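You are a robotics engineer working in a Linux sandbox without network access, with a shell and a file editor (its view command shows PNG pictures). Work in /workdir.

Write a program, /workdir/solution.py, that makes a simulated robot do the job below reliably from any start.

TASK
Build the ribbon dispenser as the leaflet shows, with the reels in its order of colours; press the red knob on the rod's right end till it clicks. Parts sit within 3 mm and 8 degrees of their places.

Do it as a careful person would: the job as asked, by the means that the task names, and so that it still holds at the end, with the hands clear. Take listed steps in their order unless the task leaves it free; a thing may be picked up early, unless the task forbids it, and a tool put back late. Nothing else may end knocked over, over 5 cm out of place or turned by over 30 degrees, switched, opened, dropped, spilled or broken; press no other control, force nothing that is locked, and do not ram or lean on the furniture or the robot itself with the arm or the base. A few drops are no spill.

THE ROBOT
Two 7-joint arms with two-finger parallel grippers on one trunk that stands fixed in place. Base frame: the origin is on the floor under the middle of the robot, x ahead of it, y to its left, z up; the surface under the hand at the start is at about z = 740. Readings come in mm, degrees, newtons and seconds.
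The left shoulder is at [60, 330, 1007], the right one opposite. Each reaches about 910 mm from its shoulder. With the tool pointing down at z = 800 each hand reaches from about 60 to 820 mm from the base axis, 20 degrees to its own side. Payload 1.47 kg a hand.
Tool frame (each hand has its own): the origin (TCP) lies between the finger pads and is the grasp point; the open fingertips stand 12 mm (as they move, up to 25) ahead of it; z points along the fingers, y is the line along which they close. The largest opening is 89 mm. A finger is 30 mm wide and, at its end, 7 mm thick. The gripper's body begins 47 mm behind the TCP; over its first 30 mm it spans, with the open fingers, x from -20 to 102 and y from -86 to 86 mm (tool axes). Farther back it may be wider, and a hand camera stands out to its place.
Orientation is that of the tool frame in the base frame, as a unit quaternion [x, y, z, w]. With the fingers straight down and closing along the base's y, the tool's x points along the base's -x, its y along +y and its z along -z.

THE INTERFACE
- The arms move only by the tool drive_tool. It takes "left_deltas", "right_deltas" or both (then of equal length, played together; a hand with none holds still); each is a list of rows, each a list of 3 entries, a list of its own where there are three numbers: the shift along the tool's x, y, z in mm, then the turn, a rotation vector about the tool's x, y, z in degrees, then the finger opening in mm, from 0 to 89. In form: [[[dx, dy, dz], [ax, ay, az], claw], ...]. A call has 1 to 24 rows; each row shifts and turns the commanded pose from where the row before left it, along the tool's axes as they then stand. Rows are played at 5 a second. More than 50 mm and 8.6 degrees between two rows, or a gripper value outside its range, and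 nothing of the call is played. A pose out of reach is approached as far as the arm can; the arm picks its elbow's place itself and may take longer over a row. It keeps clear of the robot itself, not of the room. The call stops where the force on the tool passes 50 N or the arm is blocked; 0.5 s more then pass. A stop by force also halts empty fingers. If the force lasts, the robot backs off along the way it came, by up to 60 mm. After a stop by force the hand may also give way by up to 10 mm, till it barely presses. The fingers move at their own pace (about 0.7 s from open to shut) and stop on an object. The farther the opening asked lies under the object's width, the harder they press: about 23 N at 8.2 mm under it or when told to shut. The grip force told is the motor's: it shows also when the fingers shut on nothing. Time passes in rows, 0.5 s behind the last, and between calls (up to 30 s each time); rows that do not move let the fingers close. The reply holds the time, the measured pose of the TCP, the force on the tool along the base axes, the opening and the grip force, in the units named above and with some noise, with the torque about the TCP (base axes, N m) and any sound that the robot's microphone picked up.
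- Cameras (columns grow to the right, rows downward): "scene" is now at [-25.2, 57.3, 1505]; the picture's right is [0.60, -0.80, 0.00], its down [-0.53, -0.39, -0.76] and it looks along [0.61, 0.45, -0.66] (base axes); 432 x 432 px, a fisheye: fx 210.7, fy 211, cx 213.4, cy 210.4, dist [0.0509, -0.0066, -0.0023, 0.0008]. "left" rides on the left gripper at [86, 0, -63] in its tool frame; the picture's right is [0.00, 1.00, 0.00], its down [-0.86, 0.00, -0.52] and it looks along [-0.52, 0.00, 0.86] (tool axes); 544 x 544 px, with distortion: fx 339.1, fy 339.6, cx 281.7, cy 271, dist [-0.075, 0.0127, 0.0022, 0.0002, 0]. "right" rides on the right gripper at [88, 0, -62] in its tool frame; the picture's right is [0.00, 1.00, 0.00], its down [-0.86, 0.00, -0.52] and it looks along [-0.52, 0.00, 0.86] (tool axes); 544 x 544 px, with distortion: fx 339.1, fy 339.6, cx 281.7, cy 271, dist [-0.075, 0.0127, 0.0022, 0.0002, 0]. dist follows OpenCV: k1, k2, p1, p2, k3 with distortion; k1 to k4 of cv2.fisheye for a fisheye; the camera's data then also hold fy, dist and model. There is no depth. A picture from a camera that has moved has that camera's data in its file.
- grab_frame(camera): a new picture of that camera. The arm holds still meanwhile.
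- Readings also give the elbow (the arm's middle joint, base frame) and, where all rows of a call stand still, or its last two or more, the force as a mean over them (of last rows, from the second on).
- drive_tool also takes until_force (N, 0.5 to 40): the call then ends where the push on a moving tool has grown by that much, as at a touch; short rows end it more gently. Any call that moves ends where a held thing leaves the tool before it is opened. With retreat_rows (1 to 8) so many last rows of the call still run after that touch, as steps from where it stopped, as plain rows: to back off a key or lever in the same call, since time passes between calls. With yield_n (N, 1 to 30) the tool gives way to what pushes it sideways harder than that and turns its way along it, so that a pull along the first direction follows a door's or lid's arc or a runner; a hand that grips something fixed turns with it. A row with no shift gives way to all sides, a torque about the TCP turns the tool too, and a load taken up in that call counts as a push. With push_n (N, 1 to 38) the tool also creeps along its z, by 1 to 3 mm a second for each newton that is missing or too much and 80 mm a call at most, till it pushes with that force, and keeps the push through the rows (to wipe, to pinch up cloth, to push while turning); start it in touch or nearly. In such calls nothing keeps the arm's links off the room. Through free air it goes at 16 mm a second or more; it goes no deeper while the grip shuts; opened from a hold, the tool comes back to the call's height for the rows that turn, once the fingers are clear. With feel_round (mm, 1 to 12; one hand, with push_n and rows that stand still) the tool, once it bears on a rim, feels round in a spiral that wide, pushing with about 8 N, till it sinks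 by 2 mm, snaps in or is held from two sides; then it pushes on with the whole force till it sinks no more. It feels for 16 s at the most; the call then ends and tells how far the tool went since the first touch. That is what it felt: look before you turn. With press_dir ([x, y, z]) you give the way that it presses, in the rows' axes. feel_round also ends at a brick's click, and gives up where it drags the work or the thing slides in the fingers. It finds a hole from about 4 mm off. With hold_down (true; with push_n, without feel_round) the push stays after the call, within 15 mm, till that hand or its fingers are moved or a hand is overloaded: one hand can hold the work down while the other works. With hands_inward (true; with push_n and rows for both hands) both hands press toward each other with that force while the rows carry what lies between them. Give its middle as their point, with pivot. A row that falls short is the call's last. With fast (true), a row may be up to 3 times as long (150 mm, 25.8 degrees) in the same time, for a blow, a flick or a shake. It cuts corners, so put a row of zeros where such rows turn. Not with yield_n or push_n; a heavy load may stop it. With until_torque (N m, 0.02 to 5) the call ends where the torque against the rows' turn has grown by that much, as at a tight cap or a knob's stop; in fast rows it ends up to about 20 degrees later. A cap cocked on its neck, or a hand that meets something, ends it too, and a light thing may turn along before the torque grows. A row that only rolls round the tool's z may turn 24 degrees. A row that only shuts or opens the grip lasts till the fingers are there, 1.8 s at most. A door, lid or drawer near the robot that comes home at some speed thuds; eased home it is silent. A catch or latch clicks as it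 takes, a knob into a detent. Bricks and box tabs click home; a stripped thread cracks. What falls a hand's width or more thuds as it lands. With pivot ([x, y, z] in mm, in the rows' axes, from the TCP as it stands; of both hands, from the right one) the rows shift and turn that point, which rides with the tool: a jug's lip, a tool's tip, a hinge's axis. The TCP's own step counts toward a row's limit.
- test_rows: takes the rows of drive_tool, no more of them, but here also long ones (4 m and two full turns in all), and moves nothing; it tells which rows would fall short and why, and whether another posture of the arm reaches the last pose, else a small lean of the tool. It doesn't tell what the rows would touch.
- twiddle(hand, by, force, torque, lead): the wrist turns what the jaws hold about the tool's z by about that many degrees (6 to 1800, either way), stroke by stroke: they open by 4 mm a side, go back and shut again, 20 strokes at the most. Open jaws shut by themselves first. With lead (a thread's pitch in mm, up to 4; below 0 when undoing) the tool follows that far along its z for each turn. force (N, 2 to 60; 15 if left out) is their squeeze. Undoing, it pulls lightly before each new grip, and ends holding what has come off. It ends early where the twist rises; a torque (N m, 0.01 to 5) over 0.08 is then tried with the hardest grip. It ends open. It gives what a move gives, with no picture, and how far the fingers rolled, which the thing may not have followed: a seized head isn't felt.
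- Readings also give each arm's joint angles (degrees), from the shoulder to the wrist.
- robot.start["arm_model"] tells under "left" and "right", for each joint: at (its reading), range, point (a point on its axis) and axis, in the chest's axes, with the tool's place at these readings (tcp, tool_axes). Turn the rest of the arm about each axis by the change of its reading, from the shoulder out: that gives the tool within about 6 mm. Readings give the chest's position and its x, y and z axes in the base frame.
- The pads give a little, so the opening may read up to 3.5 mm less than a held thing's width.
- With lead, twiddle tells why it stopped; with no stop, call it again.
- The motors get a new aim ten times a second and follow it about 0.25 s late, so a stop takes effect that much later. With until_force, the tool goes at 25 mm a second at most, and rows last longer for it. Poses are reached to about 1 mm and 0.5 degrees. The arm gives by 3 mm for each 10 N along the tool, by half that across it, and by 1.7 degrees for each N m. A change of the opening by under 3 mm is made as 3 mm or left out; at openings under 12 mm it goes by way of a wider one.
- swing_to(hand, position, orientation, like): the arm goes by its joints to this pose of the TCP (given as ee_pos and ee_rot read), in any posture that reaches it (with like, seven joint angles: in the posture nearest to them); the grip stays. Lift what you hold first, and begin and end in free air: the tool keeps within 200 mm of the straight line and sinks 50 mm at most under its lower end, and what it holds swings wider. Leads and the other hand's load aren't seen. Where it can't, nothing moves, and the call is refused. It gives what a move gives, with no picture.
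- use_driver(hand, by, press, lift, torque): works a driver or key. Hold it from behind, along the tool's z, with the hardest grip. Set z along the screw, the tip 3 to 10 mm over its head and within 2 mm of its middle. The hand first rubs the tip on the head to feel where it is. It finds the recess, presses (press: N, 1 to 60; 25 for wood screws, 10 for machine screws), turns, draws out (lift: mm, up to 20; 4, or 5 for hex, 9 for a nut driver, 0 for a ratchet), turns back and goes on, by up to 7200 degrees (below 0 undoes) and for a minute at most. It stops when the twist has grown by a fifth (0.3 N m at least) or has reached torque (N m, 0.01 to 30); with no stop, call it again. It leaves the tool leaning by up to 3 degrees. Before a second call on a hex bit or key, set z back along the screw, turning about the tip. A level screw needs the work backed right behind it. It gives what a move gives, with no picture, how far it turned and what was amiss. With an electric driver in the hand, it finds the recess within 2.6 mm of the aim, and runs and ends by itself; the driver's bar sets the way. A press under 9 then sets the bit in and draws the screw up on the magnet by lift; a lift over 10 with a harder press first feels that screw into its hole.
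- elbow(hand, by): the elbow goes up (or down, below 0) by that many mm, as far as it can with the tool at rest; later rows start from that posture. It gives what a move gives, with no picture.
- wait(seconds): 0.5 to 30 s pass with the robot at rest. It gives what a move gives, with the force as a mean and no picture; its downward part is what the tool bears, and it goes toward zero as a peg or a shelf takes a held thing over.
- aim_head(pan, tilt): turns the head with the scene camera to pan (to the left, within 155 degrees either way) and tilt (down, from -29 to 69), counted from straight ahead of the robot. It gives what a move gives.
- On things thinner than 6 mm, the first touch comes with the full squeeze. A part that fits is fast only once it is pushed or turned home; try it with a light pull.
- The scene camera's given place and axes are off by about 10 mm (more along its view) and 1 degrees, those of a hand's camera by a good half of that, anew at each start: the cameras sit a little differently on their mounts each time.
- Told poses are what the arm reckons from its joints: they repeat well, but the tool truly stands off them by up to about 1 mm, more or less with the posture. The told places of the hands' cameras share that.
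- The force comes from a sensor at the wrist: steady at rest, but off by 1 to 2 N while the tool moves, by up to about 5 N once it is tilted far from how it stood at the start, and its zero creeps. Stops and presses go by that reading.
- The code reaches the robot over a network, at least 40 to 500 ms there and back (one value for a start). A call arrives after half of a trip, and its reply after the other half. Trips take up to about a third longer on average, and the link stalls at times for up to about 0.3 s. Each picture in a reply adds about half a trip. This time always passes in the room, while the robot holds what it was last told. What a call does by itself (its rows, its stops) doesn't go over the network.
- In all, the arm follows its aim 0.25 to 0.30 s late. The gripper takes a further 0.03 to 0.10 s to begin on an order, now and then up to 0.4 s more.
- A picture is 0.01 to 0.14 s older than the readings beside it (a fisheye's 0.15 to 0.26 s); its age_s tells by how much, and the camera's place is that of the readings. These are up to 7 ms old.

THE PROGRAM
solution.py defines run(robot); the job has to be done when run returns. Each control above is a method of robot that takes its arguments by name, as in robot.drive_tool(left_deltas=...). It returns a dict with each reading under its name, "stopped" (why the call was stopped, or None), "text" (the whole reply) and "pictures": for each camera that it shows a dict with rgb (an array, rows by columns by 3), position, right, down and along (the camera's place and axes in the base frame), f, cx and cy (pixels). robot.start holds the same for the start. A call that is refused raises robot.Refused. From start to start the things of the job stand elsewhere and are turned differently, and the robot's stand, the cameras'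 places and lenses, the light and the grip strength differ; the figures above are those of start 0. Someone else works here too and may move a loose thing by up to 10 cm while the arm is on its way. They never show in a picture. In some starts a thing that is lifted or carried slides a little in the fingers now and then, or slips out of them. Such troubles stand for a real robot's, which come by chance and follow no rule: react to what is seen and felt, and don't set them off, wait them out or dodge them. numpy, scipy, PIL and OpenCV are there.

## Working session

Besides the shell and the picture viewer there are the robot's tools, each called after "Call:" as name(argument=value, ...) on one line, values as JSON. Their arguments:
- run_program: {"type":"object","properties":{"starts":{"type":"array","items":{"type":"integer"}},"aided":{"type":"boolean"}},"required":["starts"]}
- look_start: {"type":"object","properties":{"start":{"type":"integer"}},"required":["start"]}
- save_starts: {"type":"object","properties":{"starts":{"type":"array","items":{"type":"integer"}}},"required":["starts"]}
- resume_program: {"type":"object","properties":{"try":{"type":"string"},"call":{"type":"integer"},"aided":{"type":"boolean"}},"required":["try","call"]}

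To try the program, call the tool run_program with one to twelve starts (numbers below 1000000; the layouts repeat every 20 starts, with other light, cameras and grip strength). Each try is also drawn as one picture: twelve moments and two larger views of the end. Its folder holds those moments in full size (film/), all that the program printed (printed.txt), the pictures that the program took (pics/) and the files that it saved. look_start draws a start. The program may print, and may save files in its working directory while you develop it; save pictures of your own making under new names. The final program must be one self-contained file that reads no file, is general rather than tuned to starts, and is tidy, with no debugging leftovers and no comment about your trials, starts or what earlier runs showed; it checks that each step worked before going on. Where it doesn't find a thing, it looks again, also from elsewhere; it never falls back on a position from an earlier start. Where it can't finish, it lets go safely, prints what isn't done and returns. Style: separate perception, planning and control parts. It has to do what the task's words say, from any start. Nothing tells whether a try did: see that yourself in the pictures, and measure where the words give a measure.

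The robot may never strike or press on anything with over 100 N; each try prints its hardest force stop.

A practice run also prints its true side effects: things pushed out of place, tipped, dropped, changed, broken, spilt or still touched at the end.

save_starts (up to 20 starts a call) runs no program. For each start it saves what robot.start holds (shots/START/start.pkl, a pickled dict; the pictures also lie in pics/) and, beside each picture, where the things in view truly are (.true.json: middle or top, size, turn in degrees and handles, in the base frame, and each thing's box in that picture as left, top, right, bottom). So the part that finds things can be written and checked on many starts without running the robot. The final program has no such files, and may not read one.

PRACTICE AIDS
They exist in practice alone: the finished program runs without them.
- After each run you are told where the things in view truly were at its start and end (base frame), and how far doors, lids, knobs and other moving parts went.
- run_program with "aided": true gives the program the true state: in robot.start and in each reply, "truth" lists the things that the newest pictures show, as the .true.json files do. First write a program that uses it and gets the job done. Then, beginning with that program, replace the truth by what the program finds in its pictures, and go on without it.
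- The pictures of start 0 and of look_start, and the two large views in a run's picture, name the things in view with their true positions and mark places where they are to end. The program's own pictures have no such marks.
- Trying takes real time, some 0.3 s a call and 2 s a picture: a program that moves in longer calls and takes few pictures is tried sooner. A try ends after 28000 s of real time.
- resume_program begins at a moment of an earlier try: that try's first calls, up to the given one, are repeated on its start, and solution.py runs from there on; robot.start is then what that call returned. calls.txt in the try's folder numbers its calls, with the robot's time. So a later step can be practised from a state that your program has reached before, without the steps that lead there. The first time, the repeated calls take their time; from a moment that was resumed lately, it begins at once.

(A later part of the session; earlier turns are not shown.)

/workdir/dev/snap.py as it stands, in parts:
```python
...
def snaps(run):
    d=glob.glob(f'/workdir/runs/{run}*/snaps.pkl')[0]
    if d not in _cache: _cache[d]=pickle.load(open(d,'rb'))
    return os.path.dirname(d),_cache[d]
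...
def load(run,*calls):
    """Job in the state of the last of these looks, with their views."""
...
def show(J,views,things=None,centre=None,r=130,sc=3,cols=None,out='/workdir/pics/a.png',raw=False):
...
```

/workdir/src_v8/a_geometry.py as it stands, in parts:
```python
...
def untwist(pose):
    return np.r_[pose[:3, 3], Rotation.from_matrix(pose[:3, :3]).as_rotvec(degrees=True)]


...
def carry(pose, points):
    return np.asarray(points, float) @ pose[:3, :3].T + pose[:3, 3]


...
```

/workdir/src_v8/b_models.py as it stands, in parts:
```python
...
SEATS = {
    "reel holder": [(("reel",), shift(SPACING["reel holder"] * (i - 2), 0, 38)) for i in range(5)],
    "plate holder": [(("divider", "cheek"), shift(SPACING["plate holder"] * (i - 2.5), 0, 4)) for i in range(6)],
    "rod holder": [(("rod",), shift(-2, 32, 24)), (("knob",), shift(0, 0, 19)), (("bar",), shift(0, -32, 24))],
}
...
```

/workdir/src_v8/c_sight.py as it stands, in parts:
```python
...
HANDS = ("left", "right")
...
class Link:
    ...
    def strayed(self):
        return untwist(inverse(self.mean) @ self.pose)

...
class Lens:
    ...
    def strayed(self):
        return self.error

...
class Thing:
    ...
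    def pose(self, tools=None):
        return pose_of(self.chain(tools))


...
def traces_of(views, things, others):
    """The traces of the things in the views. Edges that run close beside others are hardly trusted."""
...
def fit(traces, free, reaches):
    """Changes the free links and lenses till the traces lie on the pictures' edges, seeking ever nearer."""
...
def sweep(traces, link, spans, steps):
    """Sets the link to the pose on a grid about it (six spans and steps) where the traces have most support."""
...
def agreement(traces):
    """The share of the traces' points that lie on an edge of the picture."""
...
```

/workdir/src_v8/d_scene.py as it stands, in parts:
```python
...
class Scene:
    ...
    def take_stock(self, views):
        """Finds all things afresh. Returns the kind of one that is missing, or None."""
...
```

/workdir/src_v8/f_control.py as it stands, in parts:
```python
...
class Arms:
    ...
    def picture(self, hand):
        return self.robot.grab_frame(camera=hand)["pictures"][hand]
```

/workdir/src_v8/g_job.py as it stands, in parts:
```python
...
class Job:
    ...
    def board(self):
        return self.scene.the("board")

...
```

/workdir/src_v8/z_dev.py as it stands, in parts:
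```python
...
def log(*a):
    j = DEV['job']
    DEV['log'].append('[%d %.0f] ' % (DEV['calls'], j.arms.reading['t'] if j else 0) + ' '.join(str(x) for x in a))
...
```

```bash
cd /workdir && cat dev/lg.sh; dev/lg.sh 030_start119 419 520 | cut -c1-200 | head -120
```

```text
#!/bin/bash
# lg.sh run from to
awk -v a=$2 -v b=$3 '{n=substr($1,2)+0; if(n>=a&&n<=b)print}' /workdir/runs/$1*/log.txt | sed 's/STOP stopped in row/STOP row/; s/(.* hand): the force on.*much//; s/{.until_force.: /f/; s/ slack.*//; s/  */ /g; s/\[ /[/g' | cut -c1-170
[421 840] l 26 p [577. 285.7 841.2] e [0.9 -0.3 -0.9 0. -0.1 0. ] F [0.13 -0.01 0.54] w 88.7 
[422 840] sees [422] reel True [0.13 -2.65 -0.14 -0.05 -0.57 -0.1 ] agree 0.78
[423 843] l 4 f4.0} p [576.7 283.4 820. ] e [-0.2 -0.1 0.2 -0. -0.3 -0.1] F [0.1 -0.3 0.7] w 69.9 
[424 843] sees [424] reel True [0.08 -2.4 0.09 -0.01 -0.69 -0.24] agree 0.75
[425 846] l 6 f4.0} p [577.1 283.4 775.3] e [0.3 -0.3 0.1 0.1 0.1 -0.1] F [0.1 0. 0.6] w 69.9 
[426 846] sees [426] reel True [-0.01 -2.24 0.25 0.32 -0.61 -0.15] agree 0.78
[427 848] l 2 f10} p [576.3 284.3 772.7] e [-0.4 0.5 0.3 -0.2 0.2 0. ] F [0.1 -0.3 0.3] w 69.9 
[428 849] l 2 f10} p [577.5 283.3 772.1] e [0.8 -0.5 -0.3 0. -0.2 0. ] F [0.2 0.2 0.3] w 69.9 
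[429 851] l 2 f10} p [576.6 284.1 772.7] e [-0.1 0.3 0.3 0. -0.2 0. ] F [0.3 -0.1 0.5] w 69.9 
[430 852] l 2 f4.0} p [576.5 284. 772.8] e [-0.2 0.2 0.4 -0.2 0.2 0.1] F [0.2 -0.1 0.5] w 69.9 
[431 854] l 3 p [576.4 284. 772.6] e [-0.2 0.1 -0.1 -0.1 0.1 0. ] F [0.2 -0.19 0.48] w 55.7 
[432 856] l 10 p [576.4 283.8 780. ] e [-0. -0.2 -0.6 -0. 0. 0. ] F [0.15 -0.13 0.12] w 55.7 
[433 859] l 10 p [576.6 284. 793.7] e [0.2 0.1 -0.5 -0. 0. 0. ] F [0.13 -0.04 0.16] w 55.7 
[434 860] l 3 p [576.5 284.2 809.7] e [-0. 0.2 -0.1 -0. 0. 0. ] F [0.1 0. 0. ] w 55.7 
[435 865] r 16 p [369.4 -420.6 979.1] e [-0.6 -0.6 -0.9 0. -0.2 0. ] F [1.1 0.2 0. ] w 88.7 
[436 872] l 24 p [545.1 91.5 857.5] e [0.7 -0.9 -0. -0. -0.2 -0. ] F [0.31 -0.14 0.01] w 55.7 
[437 873] l 5 f4.0} p [545. 92.6 839.4] e [0.6 0.2 -0.1 -0. -0.2 0.1] F [0.3 -0.4 0.2] w 55.7 
[439 879] r 18 p [397.6 54.4 946.1] e [-0.2 0.9 0.6 -0.5 0.2 0.1] F [1. 0.38 -0.21] w 88.7 
[441 879] follow [440, 441] board True [533.4 91.3 740. ] yaw -90.1 moved [1.13 0.04 -0.07] agree 0.55
[441 879] gauge [440, 441] reel True [0.07 0.01 0.35 0. -0.3 0.21] agree 0.03 0.88
[442 882] l 2 f4.0} p [544.7 91.7 839.3] e [-0.1 0. 0.1 -0. 0. -0.3] F [0. -0.1 0.4] w 55.7 
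[443 887] l 18 f4.0} p [544.9 91.5 787.9] e [0.1 -0.1 2.7 -0. 0. -0.1] F [0.5 -0.3 0.8] w 55.7 STOP row 18 (left hand): the force on the tool changed by as muc
[444 887] follow [444] board True [532.3 95.4 740. ] yaw -90.3 moved [-4.13 -1.07 -0.15] agree 0.56
[445 892] l 12 p [543.4 95.6 858.9] e [-0.4 -0.2 -0.3 -0. 0. -0.4] F [0.2 0.2 0.3] w 55.7 
[447 894] l 3 p [543.2 95.8 857.6] e [-0.2 0.5 0.4 0. 0. 0. ] F [0.14 0.01 0.17] w 55.7 
[448 895] l 5 f4.0} p [543.7 94.8 839. ] e [0.3 -0.5 -0.2 0. 0. 0.2] F [0. 0.1 0.2] w 55.7 
[450 898] r 3 p [396.5 57. 946. ] e [-0.1 0. 0.5 0. 0.3 0.2] F [1.1 -0.04 0.01] w 88.7 
[452 898] follow [451, 452] board True [533.3 96.5 740. ] yaw -90.0 moved [-1.09 0.98 0.24] agree 0.50
[452 898] gauge [451, 452] reel True [0.1 0.02 0.33 -0. -0.26 0.31] agree 0.03 0.90
[453 902] l 2 f4.0} p [544.7 96.9 838.9] e [0.2 0.3 -0.5 -0.1 0.1 0.2] F [0.2 -0.4 0.2] w 55.7 
[454 904] l 18 f4.0} p [544.8 96.5 830.1] e [0.3 -0.3 44.7 -0.1 0.1 0.2] F [0.1 -0.1 0.9] w 55.7 STOP row 6 
[455 906] l 17 f4.0} p [544.8 95.8 830.2] e [0.3 0.2 44.8 -0.1 0.1 -0.3] F [-0.2 -0.1 1.1] w 55.7 STOP row 6 
[456 908] l 18 f4.0} p [544.5 97.6 830.3] e [-0. -0.4 44.9 -0.1 0.1 -0.3] F [-0.4 -0.1 1.2] w 55.7 STOP row 6 
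[457 910] l 18 f4.0} p [544.5 94.1 830. ] e [-0. -0.3 44.6 0.4 -0.4 0.2] F [0.1 -0.1 0.8] w 55.7 STOP row 6 
[458 912] l 18 f4.0} p [544. 99.5 830.1] e [-0.5 0.3 44.7 -0.1 0.1 0.2] F [-0.1 -0.2 1.2] w 55.7 STOP row 6 
[459 914] l 10 p [544.5 96.8 858.9] e [-0. 0.2 -0.5 -0.1 0.1 0.2] F [0.1 0.2 0.2] w 55.7 
[461 916] l 3 p [544.4 96.2 857. ] e [0.1 -0.1 -0.2 0. 0.1 -0.3] F [0.15 -0.11 0.29] w 55.7 
[462 918] l 5 f4.0} p [544.4 96.5 839. ] e [0.1 0.2 -0.2 0. 0.1 0.2] F [0. -0.1 0.2] w 55.7 
[464 921] r 4 p [366.4 81.6 959.7] e [-0.1 0.5 0.6 0.2 0.2 -0.2] F [0.94 -0.16 -0.19] w 88.7 
[466 921] follow [465, 466] board True [533.7 97. 740. ] yaw -90.1 moved [-0.61 0.34 -0.05] agree 0.50
[466 921] gauge [465, 466] reel True [0.11 0.02 0.32 -0. -0.24 0.24] agree 0.00 0.87
[467 924] l 2 f4.0} p [544.4 97.6 839.2] e [-0.3 0.3 0.3 -0. 0.1 0.2] F [0.2 -0.2 0.2] w 55.7 
[468 926] l 18 f4.0} p [544.9 97.4 830.1] e [0.2 0.1 45.2 -0. 0.1 -0.3] F [0. -0.3 1.1] w 55.7 STOP row 6 
[469 928] l 17 f4.0} p [545.3 95. 830.2] e [0.6 -1.1 45.3 -0. 0.1 -0.3] F [0. 0.1 0.9] w 55.7 STOP row 5 
[470 930] l 18 f4.0} p [544.6 98.9 830.1] e [-0.1 0.4 45.2 -0. 0.1 0.2] F [0.1 -0.1 1.4] w 55.7 STOP row 6 
[471 932] l 18 f4.0} p [545.1 94.4 830.1] e [0.4 -0.5 45.2 -0. -0.4 0.2] F [-0.4 0. 0.9] w 55.7 STOP row 6 
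[472 934] l 18 f4.0} p [543.9 100.3 829.9] e [-0.8 0.6 45. -0. 0.1 -0.1] F [-0.1 -0.2 0.7] w 55.7 STOP row 6 
[473 937] l 11 p [543.9 97.4 858.6] e [-0.8 0.1 -0.3 0.3 -0.1 0.1] F [0. 0.1 0.2] w 55.7 
[475 939] l 3 p [545.1 97.8 857.6] e [0.4 0.8 0.4 0.2 -0.1 0. ] F [0.12 -0.19 0.12] w 55.7 
[476 940] l 5 f4.0} p [544.2 96.5 839. ] e [-0.5 -0.5 -0.2 0.2 -0.1 0. ] F [-0.1 0. 0.2] w 55.7 
[478 943] r 3 p [369.1 66.4 959. ] e [0.3 -0.1 -0.1 0. 0.2 0.2] F [0.42 0.08 -0.16] w 88.7 
[480 943] follow [479, 480] board True [533.4 96.6 740. ] yaw -90.3 moved [0.47 -0.22 -0.24] agree 0.52
[480 943] gauge [479, 480] reel True [0.11 0.01 0.32 -0. -0.26 0.26] agree 0.00 0.87
[481 947] l 2 f4.0} p [544.4 96.6 838.9] e [-0.1 -0.2 -0.4 -0.3 -0.1 -0.2] F [-0.1 0.1 0.3] w 55.7 
[482 949] l 18 f4.0} p [544.9 97.1 830.1] e [0.4 0. 44.8 0.1 -0.1 0.2] F [0. 0.1 1.1] w 55.7 STOP row 6 
[483 950] l 17 f4.0} p [544.2 95.8 830. ] e [-0.3 -0.1 44.7 0.2 0.4 -0.4] F [-0.1 0.1 1.1] w 55.7 STOP row 5 
[484 952] l 18 f4.0} p [544.9 98.4 830.2] e [0.4 0.1 44.9 -0.3 -0.1 0.1] F [-0.2 0.1 0.8] w 55.7 STOP row 6 
[485 955] l 18 f4.0} p [544.5 94.1 830.3] e [0.1 -0.6 45. 0.1 -0.1 0.1] F [-0.2 0.1 0.9] w 55.7 STOP row 6 
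[486 957] l 18 f4.0} p [545. 99.4 830.3] e [0.5 -0.1 45. 0.1 -0.1 0.1] F [-0.4 -0.2 1.2] w 55.7 STOP row 6 
[487 960] l 11 p [544.1 97.6 858.2] e [-0.4 0.8 -1.1 -0.3 -0.1 0.1] F [0.2 -0.1 0. ] w 55.7 
[489 961] l 3 p [544. 96.2 857.3] e [-0.4 -0.1 0.1 0.2 0.4 0.1] F [0.06 -0.04 0.17] w 55.7 
[490 963] l 5 f4.0} p [544.5 96.8 839.5] e [0.1 0.5 0.3 -0.3 0.1 0.2] F [0.1 0. 0.1] w 55.7 
[492 966] r 3 p [397.1 58.2 945.4] e [-0.5 0. -0.1 -0.1 0.2 0. ] F [1.41 0.17 -0.62] w 88.7 
[494 966] follow [493, 494] board True [533.5 96. 740. ] yaw -90.1 moved [0.5 0.09 0.16] agree 0.50
[494 966] gauge [493, 494] reel True [0.08 0.01 0.35 -0. -0.31 0.29] agree 0.03 0.89
[495 969] l 2 f4.0} p [544.3 96.9 839.6] e [-0.5 0.6 0.2 0.1 0. -0.3] F [-0.1 0. 0.1] w 55.7 
[496 971] l 18 f4.0} p [545.3 96.5 830.1] e [0.5 -0.1 44.7 0.1 -0.2 -0.3] F [-0.3 -0.2 1. ] w 55.7 STOP row 6 
[497 973] l 18 f4.0} p [545.4 95. 830.1] e [0.7 -0.4 44.7 0.2 -0.1 0.2] F [-0.2 -0.2 1. ] w 55.7 STOP row 6 
[498 975] l 18 f4.0} p [544.3 97.5 830. ] e [-0.5 -0.3 44.6 0.2 -0.1 0.2] F [-0.3 -0.3 1.3] w 55.7 STOP row 6 
[499 977] l 18 f4.0} p [545.1 94. 830.3] e [0.4 -0.2 44.9 -0.4 -0.2 -0.3] F [0.2 0.2 1. ] w 55.7 STOP row 6 
[500 979] l 18 f4.0} p [544.8 99. 830.3] e [0. -0. 44.9 0.1 0.3 -0.3] F [-0.3 -0.1 0.8] w 55.7 STOP row 6 
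[501 982] l 11 p [544.5 97.3 858.7] e [-0.3 1. -0.7 0.2 -0.1 0.2] F [0.1 -0.2 0.2] w 55.7 
[501 982] == recover reel real 2141 cpu 181
[501 982] == set_down real 2141 cpu 181
[502 986] r 17 p [370. -420.4 979.6] e [0. -0.4 -0.4 -0.2 0.1 0. ] F [1. -0.3 -0.6] w 88.7 
[504 1000] l 22 p [399.7 -199.6 802.5] e [-0.3 0.5 0.3 -0.1 0.1 0.1] F [0.27 -0.23 0.04] w 55.7 
[505 1003] l 15 f3} p [399.5 -199.9 772. ] e [-0.3 -0.2 22. -0. 0. 0. ] F [0.2 -0.6 0.7] w 55.7 STOP row 10 (left hand): the force on the tool changed by as muc
[506 1005] l 3 p [399.5 -199.8 772. ] e [-0.1 0.1 -0. -0. 0. 0. ] F [0.17 -0.06 0.37] w 67.6 
[507 1007] l 6 p [399.1 -199.6 821.5] e [-0.4 -0.1 -0.5 -0. 0. 0. ] F [0. 0.1 0.2] w 67.6 
[508 1008] r 4 p [369.9 -529.9 979.9] e [-0.1 -0.3 -0.1 -0.2 0. -0. ] F [0.8 -0.2 -0.2] w 88.7 
[510 1010] l 5 p [385.7 -246.3 919.9] e [0.7 -0.3 0.1 -0.1 -0.1 0.1] F [-0.12 -0.09 0.81] w 88.3 
[513 1014] l 12 p [351. -198.2 919.3] e [-0.1 -0.4 -0.5 0.1 0.1 -0.3] F [0.13 -0.06 0.14] w 88.3 
[515 1019] l 17 p [371.1 420.3 980.7] e [1.1 0.3 0.7 -0.1 -0.2 0.2] F [0.2 -0.2 0.1] w 88.3 
[518 1024] r 12 p [415.7 -153. 919.4] e [0.4 0.9 -0.4 0.1 -0.2 -0. ] F [1.04 0.54 -0.47] w 88.7 
```

```bash
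cd /workdir && cat > dev/t21.py <<'E'
exec(open('/workdir/dev/snap.py').read())
J,views=load('030_start119',440,441)
J2,v2=load('030_start119',451,452)
for t in J.truth or []:
    if 'mailer' not in t['name']: print(t['name'],np.round(t['centre'],1))
for t in J.scene.load(J.board): print(t.kind,t.colour,carry(t.pose(),t.shape.middle).round(1),untwist(t.link.pose).round(1))
show(J,views,centre=J.board.pose()[:3,3]+[0,0,40],r=170,sc=2,raw=True,cols=2)
E
OMP_NUM_THREADS=1 python3 dev/t21.py; grep -E "follow.*board|== fetch|gauge" runs/030_start119/log.txt | awk '{n=substr($1,2)+0; if(n>=290&&n<=445)print}' | sed 's/ slack.*//' | cut -c1-170
```

```text
dispenser board [535.  93. 750.]
end cheek [530.  16. 771.]
reel divider [546. 140. 771.]
reel divider [546. 109. 771.]
reel divider [546.  78. 771.]
reel divider [545.  47. 771.]
end cheek [531. 171. 771.]
ribbon reel [546. 154. 784.]
ribbon reel [546. 125. 784.]
ribbon reel [545.  94. 835.]
ribbon reel [492. 341. 778.]
ribbon reel [444. 315. 778.]
reel rod [432. 116. 764.]
guide bar [370. 100. 764.]
rod knob [401. 106. 759.]
rod holder [400. 106. 752.]
reel orange [544.7 124.4 784.3] [-32.   11.3  44.3  -7.5  -3.7  -1.6]
reel red [544.7 156.2 783.9] [-63.8  11.2  43.9  -2.4  23.4 177.5]
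divider None [544.5 138.7 770.9] [-46.5  11.    4.   -0.    0.4   0. ]
cheek teal [529.3  14.7 771. ] [77.6 11.   4.1  0.1  0.3 -0. ]
divider None [544.4 107.5 771.1] [-15.5  11.    4.1  -0.1   0.8   0.1]
divider None [544.1  76.7 770.9] [15.6 10.7  3.9  0.   0.2 -0. ]
cheek teal [529.9 170.1 771. ] [-77.5  11.3   4.   -0.3  -0.6   0.4]
divider None [544.   45.7 770.9] [46.7 10.7  3.9  0.2 -0.  -0.5]
[298 569] follow [297, 298] board True [534.9  93.8 740. ] yaw -90.1 moved [-0.3   0.29 -0.06] agree 0.73
[298 569] gauge [297, 298] divider True [-0.08 -0.66  1.63 -0.51 -0.21  0.19] agree 0.66 0.72
[301 576] follow [301] board True [534.3  92.9 740. ] yaw -90.2 moved [ 0.86 -0.62 -0.1 ] agree 0.71
[304 581] follow [304] board True [534.3  92.9 740. ] yaw -90.2 moved [0.06 0.01 0.03] agree 0.71
[304 581] == fetch divider real 1461 cpu 106
[324 614] follow [323, 324] board True [534.7  94.  740. ] yaw -90.2 moved [-1.07  0.42 -0.07] agree 0.73
[324 614] gauge [323, 324] divider True [-0.1  -0.44  1.33 -0.21 -0.24  0.19] agree 0.74 0.76
[327 622] follow [327] board True [534.3  93.4 740. ] yaw -90.2 moved [ 0.49 -0.48  0.03] agree 0.71
[330 626] follow [330] board True [534.3  93.5 740. ] yaw -90.2 moved [-0.02  0.01  0.03] agree 0.71
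[330 626] == fetch reel real 1572 cpu 112
[351 678] follow [350, 351] board True [534.  95. 740.] yaw -90.1 moved [-1.5  -0.24  0.04] agree 0.51
[351 678] gauge [350, 351] reel True [  0.17   0.11 -22.46  -0.     0.23  -0.02] agree 0.55 0.83
[354 686] follow [354] board True [532.7  95.7 740. ] yaw -89.4 moved [-1.15 -1.24  0.79] agree 0.61
[357 691] follow [357] board True [532.6  95.7 740. ] yaw -89.4 moved [ 0.01 -0.16 -0.06] agree 0.63
[357 691] == fetch reel real 1673 cpu 125
[378 742] follow [377, 378] board True [533.   95.3 740. ] yaw -89.6 moved [ 0.38  0.48 -0.16] agree 0.49
[378 742] gauge [377, 378] reel True [-0.28 -0.02  1.82 -0.    0.02  0.37] agree 0.05 0.88
[382 751] follow [382] board True [531.9  95.4 740. ] yaw -89.4 moved [ 0.02 -1.05  0.32] agree 0.63
[385 756] follow [385] board True [532.   95.3 740. ] yaw -89.4 moved [ 0.04  0.1  -0.06] agree 0.59
[385 756] == fetch reel real 1774 cpu 144
[418 823] follow [407, 410] board True [533.4  92.4 740. ] yaw -90.0 moved [ 2.93  1.41 -0.61] agree 0.62
[418 823] == fetch reel real 1878 cpu 160
[441 879] follow [440, 441] board True [533.4  91.3 740. ] yaw -90.1 moved [ 1.13  0.04 -0.07] agree 0.55
[441 879] gauge [440, 441] reel True [ 0.07  0.01  0.35  0.   -0.3   0.21] agree 0.03 0.88
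[444 887] follow [444] board True [532.3  95.4 740. ] yaw -90.3 moved [-4.13 -1.07 -0.15] agree 0.56
```

View /workdir/pics/a.png

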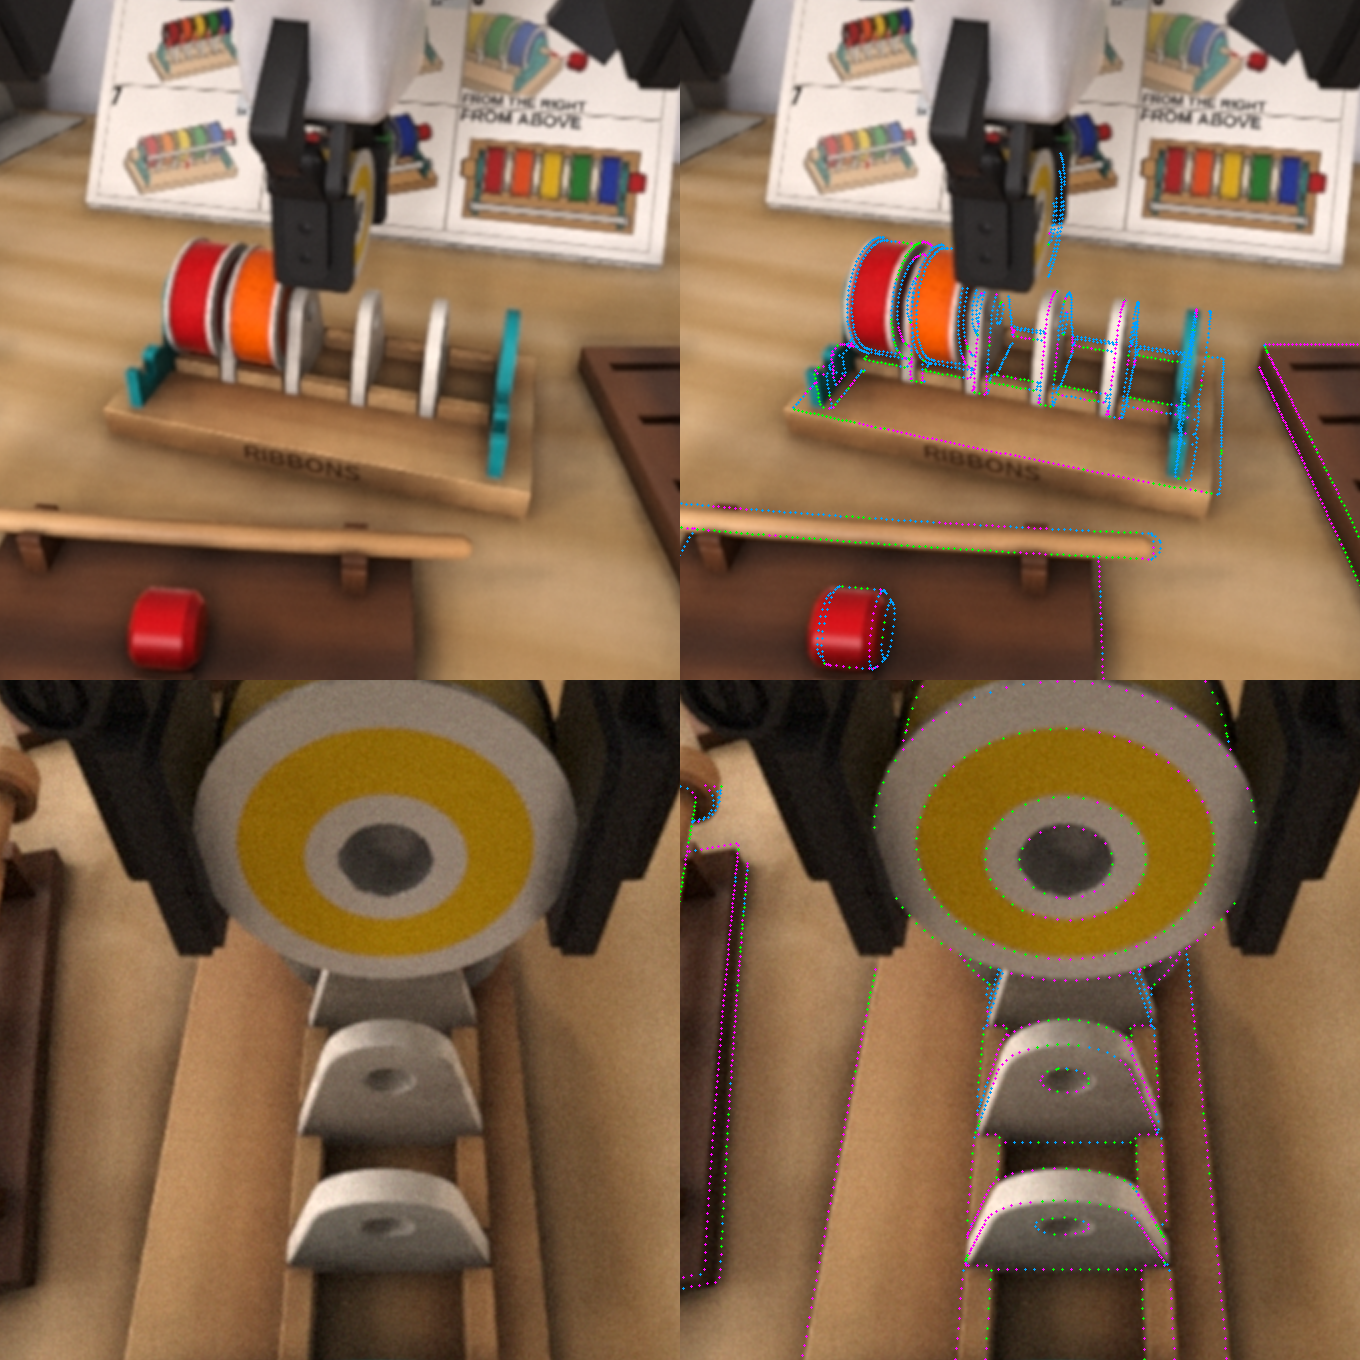

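```bash
cd /workdir && cat > dev/t21.py <<'E'
exec(open('/workdir/dev/snap.py').read())
run='030_start119'
d,D=snaps(run)
first=[v['n'] for s in D['snaps'][:10] for v in s['views']]
n11=D['snaps'][10]['views'][0]['n']
J,views=load(run,*first,n11)
S=J.scene
for h in HANDS: print(h,S.mounts[h].strayed().round(2),S.lenses[h].error.round(2))
print('table',S.height)
for v in views: print(v.n,v.hand,'%.2f'%agreement(traces_of([v],[t for t in S.things if t.kind not in SEATS],S.things)),'fingers %.2f'%agreement(traces_of([v],S.fingers,[])))
for n in (329,330,350,354,377,382,407,410,415,418,440,444,451,465):
    try: J,vs=load(run,n)
    except Exception as e: continue
    S=J.scene; v=vs[0]
    still=[t for t in S.things if t.parent.__class__ is Thing and t.parent.kind in SEATS]+[J.board]+S.load(J.board)
    m=S.mounts[v.hand]; p0=m.pose.copy()
    print(n,v.hand,'fingers %.2f'%agreement(traces_of([v],S.fingers,[])),'age',v.picture.get('age_s'),end=' ')
    m.mean=m.pose; m.spread=np.array([3,3,3,1,1,1.])
    for r in ((8,6,5),(4,3,2,2)): fit(traces_of([v],still+S.fingers,S.things),[m],r)
    print(m.strayed().round(2),'%.2f'%agreement(traces_of([v],still,S.things)),'fingers %.2f'%agreement(traces_of([v],S.fingers,[])), np.round(J.arms.reading[v.hand+'_joint angles']))
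E
OMP_NUM_THREADS=1 python3 dev/t21.py
```

```text
left [-2.12  0.2  -4.48  0.4  -0.27 -0.06] [ 0.   -1.68 -0.39  0.  ]
right [-0.49 -1.58 -2.24  0.02  0.28 -0.53] [-0.06  0.42 -0.61  0.01]
table 739.951141521515
5 left 0.83 fingers 0.71
8 right 0.49 fingers 0.74
11 left 0.79 fingers 0.75
14 right 0.64 fingers 0.82
18 left 0.69 fingers 0.83
21 right 0.55 fingers 0.66
25 left 0.59 fingers 0.78
28 right 0.59 fingers 0.66
31 right 0.69 fingers 0.70
34 left 0.81 fingers 0.64
37 left 0.23 fingers 0.67
330 left fingers 0.72 age 0.014 [ 0.1   0.04 -0.57 -0.07 -0.05 -0.04] 0.67 fingers 0.37 [-133.    9.  146.  134.   23.   42.  108.]
350 right fingers 0.77 age 0.027 [ 1.15 -2.22  1.67 -0.39 -0.72  0.08] 0.59 fingers 0.28 [  48.   11.    8.  118.  -43.   33. -106.]
354 right fingers 0.81 age 0.013 [ 1.66 -1.53  2.14 -0.26 -0.76  0.1 ] 0.56 fingers 0.45 [  48.   11.    8.  118.  -43.   33. -106.]
377 right fingers 0.79 age 0.037 [-0.23  1.12  0.24  0.2   0.09  0.12] 0.47 fingers 0.47 [  46.    6.    8.  125.  -43.   30. -108.]
382 right fingers 0.82 age 0.032 [ 0.37 -0.11  0.34 -0.1  -0.09  0.13] 0.44 fingers 0.55 [  46.    6.    8.  125.  -43.   30. -108.]
407 left fingers 0.75 age 0.021 [ 2.27  4.66  1.82  0.33 -0.38 -0.25] 0.60 fingers 0.24 [-128.  -20.  149.  103.   15.   59.  -57.]
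410 left fingers 0.71 age 0.021 [ 2.35  0.97  1.06 -0.01 -0.01 -0.01] 0.46 fingers 0.00 [-127.  -10.  150.  113.    9.   60. -128.]
415 right fingers 0.53 age 0.034 [-0.84 -4.37  2.24 -0.77 -0.14 -0.28] 0.49 fingers 0.25 [ 37.  41.   8.  68.   5.  63. -53.]
418 right fingers 0.74 age 0.023 [ 0.57  0.36  0.4   0.4  -0.08  0.16] 0.45 fingers 0.61 [  38.   36.   18.   79.  -16.   65. -110.]
440 right fingers 0.75 age 0.04 [-0.06 -0.89  0.62 -0.17  0.23  0.33] 0.32 fingers 0.51 [  28.   -4.   25.  134.  -37.   28. -113.]
444 right fingers 0.83 age 0.04 [ 0.77  0.05 -0.    0.02 -0.4  -0.09] 0.31 fingers 0.80 [  28.   -4.   25.  134.  -37.   28. -113.]
451 right fingers 0.76 age 0.019 [ 0.7   0.42  0.09  0.16 -0.25  0.13] 0.45 fingers 0.63 [  28.   -4.   25.  133.  -38.   30. -112.]
465 right fingers 0.83 age 0.014 [ 0.26  0.71 -0.65  0.31 -0.03  0.07] 0.45 fingers 0.70 [ 31.  -2.  30. 127. -39.  43. -97.]
```

```bash
cd /workdir && cat > dev/t21.py <<'E'
exec(open('/workdir/dev/snap.py').read())
run='030_start119'
d,D=snaps(run)
first=[v['n'] for s in D['snaps'][:10] for v in s['views']]
n11=D['snaps'][10]['views'][0]['n']
J,views=load(run,*first)
for k,(name,st) in D['marks'].items(): break
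S=J.scene
t=time.time(); print(S.take_stock(views),time.time()-t)
def rep():
    for h in HANDS: print(h,S.mounts[h].strayed().round(2),S.lenses[h].error.round(2))
    print('table',S.height)
    for v in views: print(v.n,v.hand,'%.2f'%agreement(traces_of([v],[t for t in S.things if t.kind not in SEATS],S.things)),'fingers %.2f'%agreement(traces_of([v],S.fingers,[])), v.tools[v.hand][1].strayed().round(2))
rep()
for t in S.things: print(t.kind,carry(t.pose(),t.shape.middle).round(1),end='; ')
show(J,[v for v in views if v.hand=='right'][:4],sc=2,cols=2)
E
OMP_NUM_THREADS=1 python3 dev/t21.py
```

```text
None 21.674200773239136
left [-2.12  0.2  -4.48  0.4  -0.27 -0.06] [ 0.   -1.68 -0.39  0.  ]
right [-0.49 -1.58 -2.24  0.02  0.28 -0.53] [-0.06  0.42 -0.61  0.01]
table 739.951141521515
5 left 0.83 fingers 0.72 [ 0.07  0.15 -0.12  0.03  0.03 -0.03]
8 right 0.75 fingers 0.71 [-0.01  0.3  -0.09 -0.09  0.02 -0.18]
11 left 0.87 fingers 0.75 [-0.19  0.01  0.12 -0.02 -0.04 -0.05]
14 right 0.85 fingers 0.84 [-0.18 -0.28 -0.08 -0.12 -0.01  0.13]
18 left 0.62 fingers 0.80 [ 0.08  0.2  -0.08 -0.02  0.02  0.03]
21 right 0.76 fingers 0.66 [-0.56 -0.27 -0.16  0.03 -0.09  0.05]
25 left 0.82 fingers 0.78 [-0.39  0.45 -0.37 -0.01 -0.04  0.  ]
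28 right 0.86 fingers 0.68 [-0.23 -0.48  0.09 -0.04  0.08  0.16]
31 right 0.68 fingers 0.72 [-0.02 -0.11  0.    0.01  0.   -0.  ]
34 left 0.83 fingers 0.67 [-0.26  0.15  0.32  0.08  0.02 -0.04]
board [579.9 133.8 750.5]; reel holder [490.2 341.4 747.5]; reel [395.5 288.9 778.4]; reel [442.9 315.1 778.1]; reel [490.4 341.6 777.8]; reel [537.6 367.6 777.9]; reel [584.7 393.8 778.1]; plate holder [491.1 -80.  747. ]; divider [ 398.9 -102.6  771. ]; cheek [ 439.4 -108.   770.9]; divider [472.8 -84.4 770.8]; divider [509.7 -75.4 771. ]; cheek [550.2 -81.  771.2]; divider [583.5 -57.5 771. ]; rod holder [399.7 106.2 752.5]; rod [430.7 115.3 764.3]; knob [399.9 106.3 759.1]; bar [368.3  99.8 763.6]; 
```

View /workdir/pics/a.png

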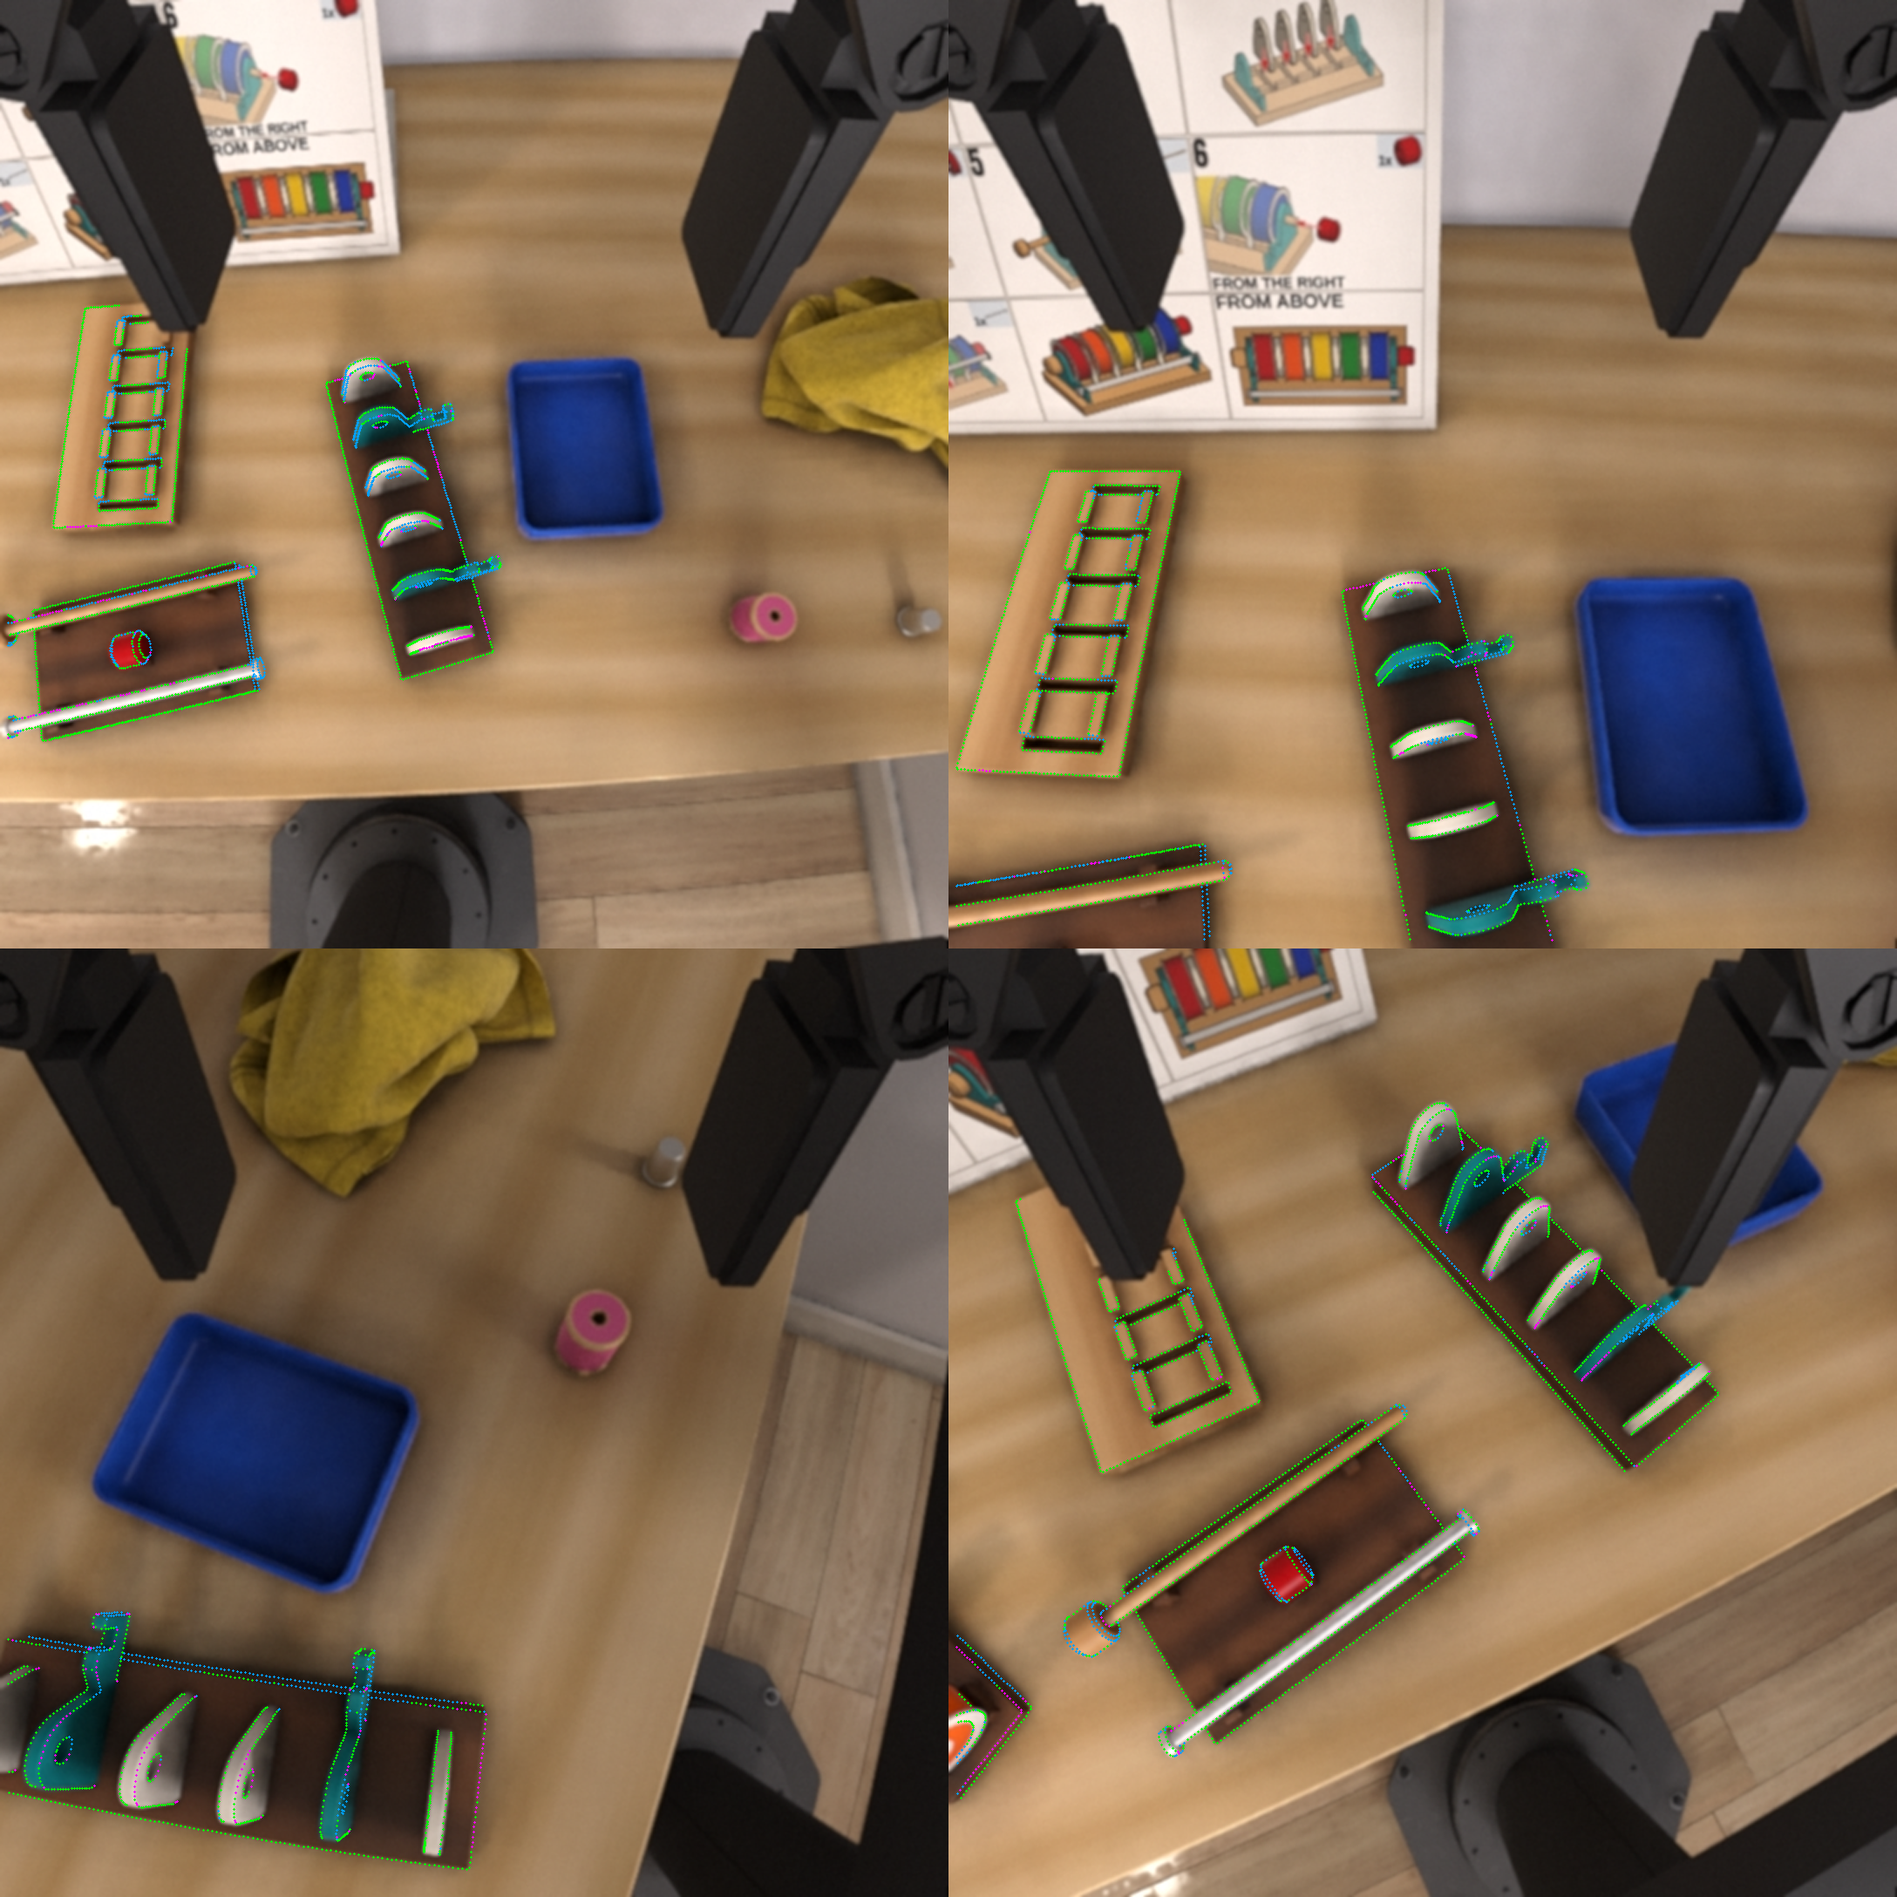

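```bash
cd /workdir && cat > dev/t22.py <<'E'
exec(open('/workdir/dev/snap.py').read())
import re,sys
for run in sys.argv[1:]:
    L=open(f'/workdir/runs/{run}/log.txt').read()
    gs=[(int(a),int(b),k) for a,b,k in re.findall(r'gauge \[(\d+), (\d+)\] (\w+) True',L)]
    out=[]
    seen={}
    for a,b,k in gs:
        seen[k]=seen.get(k,0)+1
        if k not in('reel','divider') or seen[k] not in (2,4): continue
        J,vs=load(run,a,b); S=J.scene; v=vs[0]
        still=[t for t in S.things if t.parent.__class__ is Thing and t.parent.kind in SEATS]+[J.board]+S.load(J.board)
        m=S.mounts[v.hand]; m.mean=m.pose; m.spread=np.array([0,0,0,1,1,.3])
        a0=agreement(traces_of([v],still,S.things))
        sweep(traces_of([v],still,S.things),m,(0,0,0,1.2,1.2,0),(1,1,1,.1,.1,1))
        fit(traces_of([v],still,S.things),[m],(2,2))
        out.append('%s %s %s %.2f>%.2f'%(k[0],v.hand[0],m.strayed()[3:5].round(2),a0,agreement(traces_of([v],still,S.things))))
    print(run[-3:],' | '.join(out),flush=True)
E
export OMP_NUM_THREADS=1; (python3 dev/t22.py $(cd runs; ls -d 030_*) > /tmp/a.txt &  python3 dev/t22.py $(cd runs; ls -d 029_*) > /tmp/b.txt; wait); cat /tmp/b.txt /tmp/a.txt
```

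```text
100 d l [-0.15  0.11] 0.38>0.62 | d l [0.03 0.07] 0.66>0.72 | r r [ 0.02 -0.02] 0.67>0.70 | r r [0.02 0.07] 0.47>0.59
101 d l [-0.1  -0.04] 0.51>0.59 | d l [-0.04 -0.03] 0.64>0.67 | r r [-0.06  0.01] 0.62>0.63 | r r [-0.01 -0.03] 0.50>0.49
102 d l [-0.03 -0.05] 0.60>0.72 | d l [0.11 0.  ] 0.65>0.73 | r r [0.04 0.04] 0.46>0.48 | r r [0.16 0.03] 0.41>0.55
103 d l [ 0.04 -0.06] 0.64>0.65 | d l [ 0.13 -0.05] 0.52>0.68 | r r [-0.06 -0.1 ] 0.54>0.64 | r r [0.03 0.02] 0.57>0.67
104 d l [-0.04 -0.05] 0.63>0.68 | d l [-0.05 -0.04] 0.54>0.74 | r r [-0.02  0.05] 0.64>0.70 | r r [-0.14  0.  ] 0.48>0.63
105 d l [0.03 0.02] 0.75>0.76 | d l [ 0.02 -0.02] 0.73>0.74 | r r [ 0.11 -0.03] 0.64>0.75 | r r [0.1  0.09] 0.52>0.65
106 d l [ 0.01 -0.02] 0.75>0.74 | d l [-0.34 -0.04] 0.40>0.74 | r r [-0.11 -0.04] 0.48>0.64 | r r [-0.06 -0.05] 0.54>0.59
107 d l [-0.04 -0.06] 0.67>0.70 | d l [0.05 0.02] 0.76>0.77 | r r [-0.1  -0.02] 0.56>0.68 | r r [-0.11  0.05] 0.44>0.64
108 d l [-0.03 -0.03] 0.47>0.60 | d l [-0.05 -0.02] 0.54>0.65 | r r [-0.31 -0.08] 0.23>0.67 | r r [-0.15  0.03] 0.33>0.60
109 d l [-0.03  0.01] 0.69>0.74 | d l [-0.03 -0.11] 0.68>0.77 | r r [-0.24 -0.25] 0.27>0.73 | r r [-0.13  0.08] 0.48>0.56
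t90 d l [-0.03 -0.01] 0.58>0.67 | d l [ 0.08 -0.05] 0.54>0.71 | r r [ 0.01 -0.01] 0.65>0.67 | r r [0.04 0.08] 0.49>0.66
t95 d l [-0.03 -0.05] 0.55>0.72 | d l [-0.06  0.09] 0.62>0.78 | r r [-0.03 -0.04] 0.54>0.56 | r r [-0.03  0.04] 0.69>0.67
110 d l [0.06 0.03] 0.66>0.66 | d l [-0.02  0.06] 0.72>0.73 | r r [0.02 0.01] 0.69>0.76 | r r [0.04 0.04] 0.62>0.72
111 d l [-0.01  0.01] 0.65>0.65 | r r [-0.02  0.02] 0.75>0.77 | r r [-0.01  0.06] 0.67>0.71
112 d l [-0.04 -0.15] 0.40>0.51 | d l [-0.   -0.04] 0.70>0.72 | r r [-0.06 -0.09] 0.57>0.69 | r r [-0.16  0.03] 0.38>0.64
113 d l [-0.01 -0.03] 0.64>0.78 | d l [-0.05  0.  ] 0.67>0.71 | r r [-0.01 -0.04] 0.64>0.70 | r r [-0.14  0.12] 0.41>0.49
114 d l [ 0.03 -0.08] 0.62>0.69 | d l [ 0.01 -0.05] 0.62>0.71 | r r [-0.06  0.02] 0.72>0.74 | r r [-0.05  0.02] 0.59>0.58
115 d l [-0.02 -0.  ] 0.73>0.75 | d l [-0.01 -0.05] 0.76>0.78 | r l [-0.11 -0.14] 0.45>0.65 | r r [ 0.   -0.02] 0.66>0.66
116 d l [-0.11 -0.05] 0.52>0.63 | d l [-0.09 -0.05] 0.63>0.74 | r r [-0.06 -0.03] 0.61>0.66 | r r [ 0.03 -0.02] 0.56>0.57
117 d l [ 0.11 -0.04] 0.52>0.70 | d l [ 0.05 -0.01] 0.63>0.66 | r r [ 0.04 -0.05] 0.73>0.76 | r r [0.06 0.01] 0.62>0.63
118 d l [-0.04 -0.01] 0.70>0.72 | d l [-0.05 -0.14] 0.37>0.79 | r r [0.11 0.02] 0.59>0.71 | r r [0.06 0.02] 0.59>0.61
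119 d l [-0.16 -0.15] 0.31>0.69 | d l [-0.13 -0.07] 0.46>0.67 | r r [-0.08  0.03] 0.41>0.46 | r r [ 0.06 -0.13] 0.38>0.44
```

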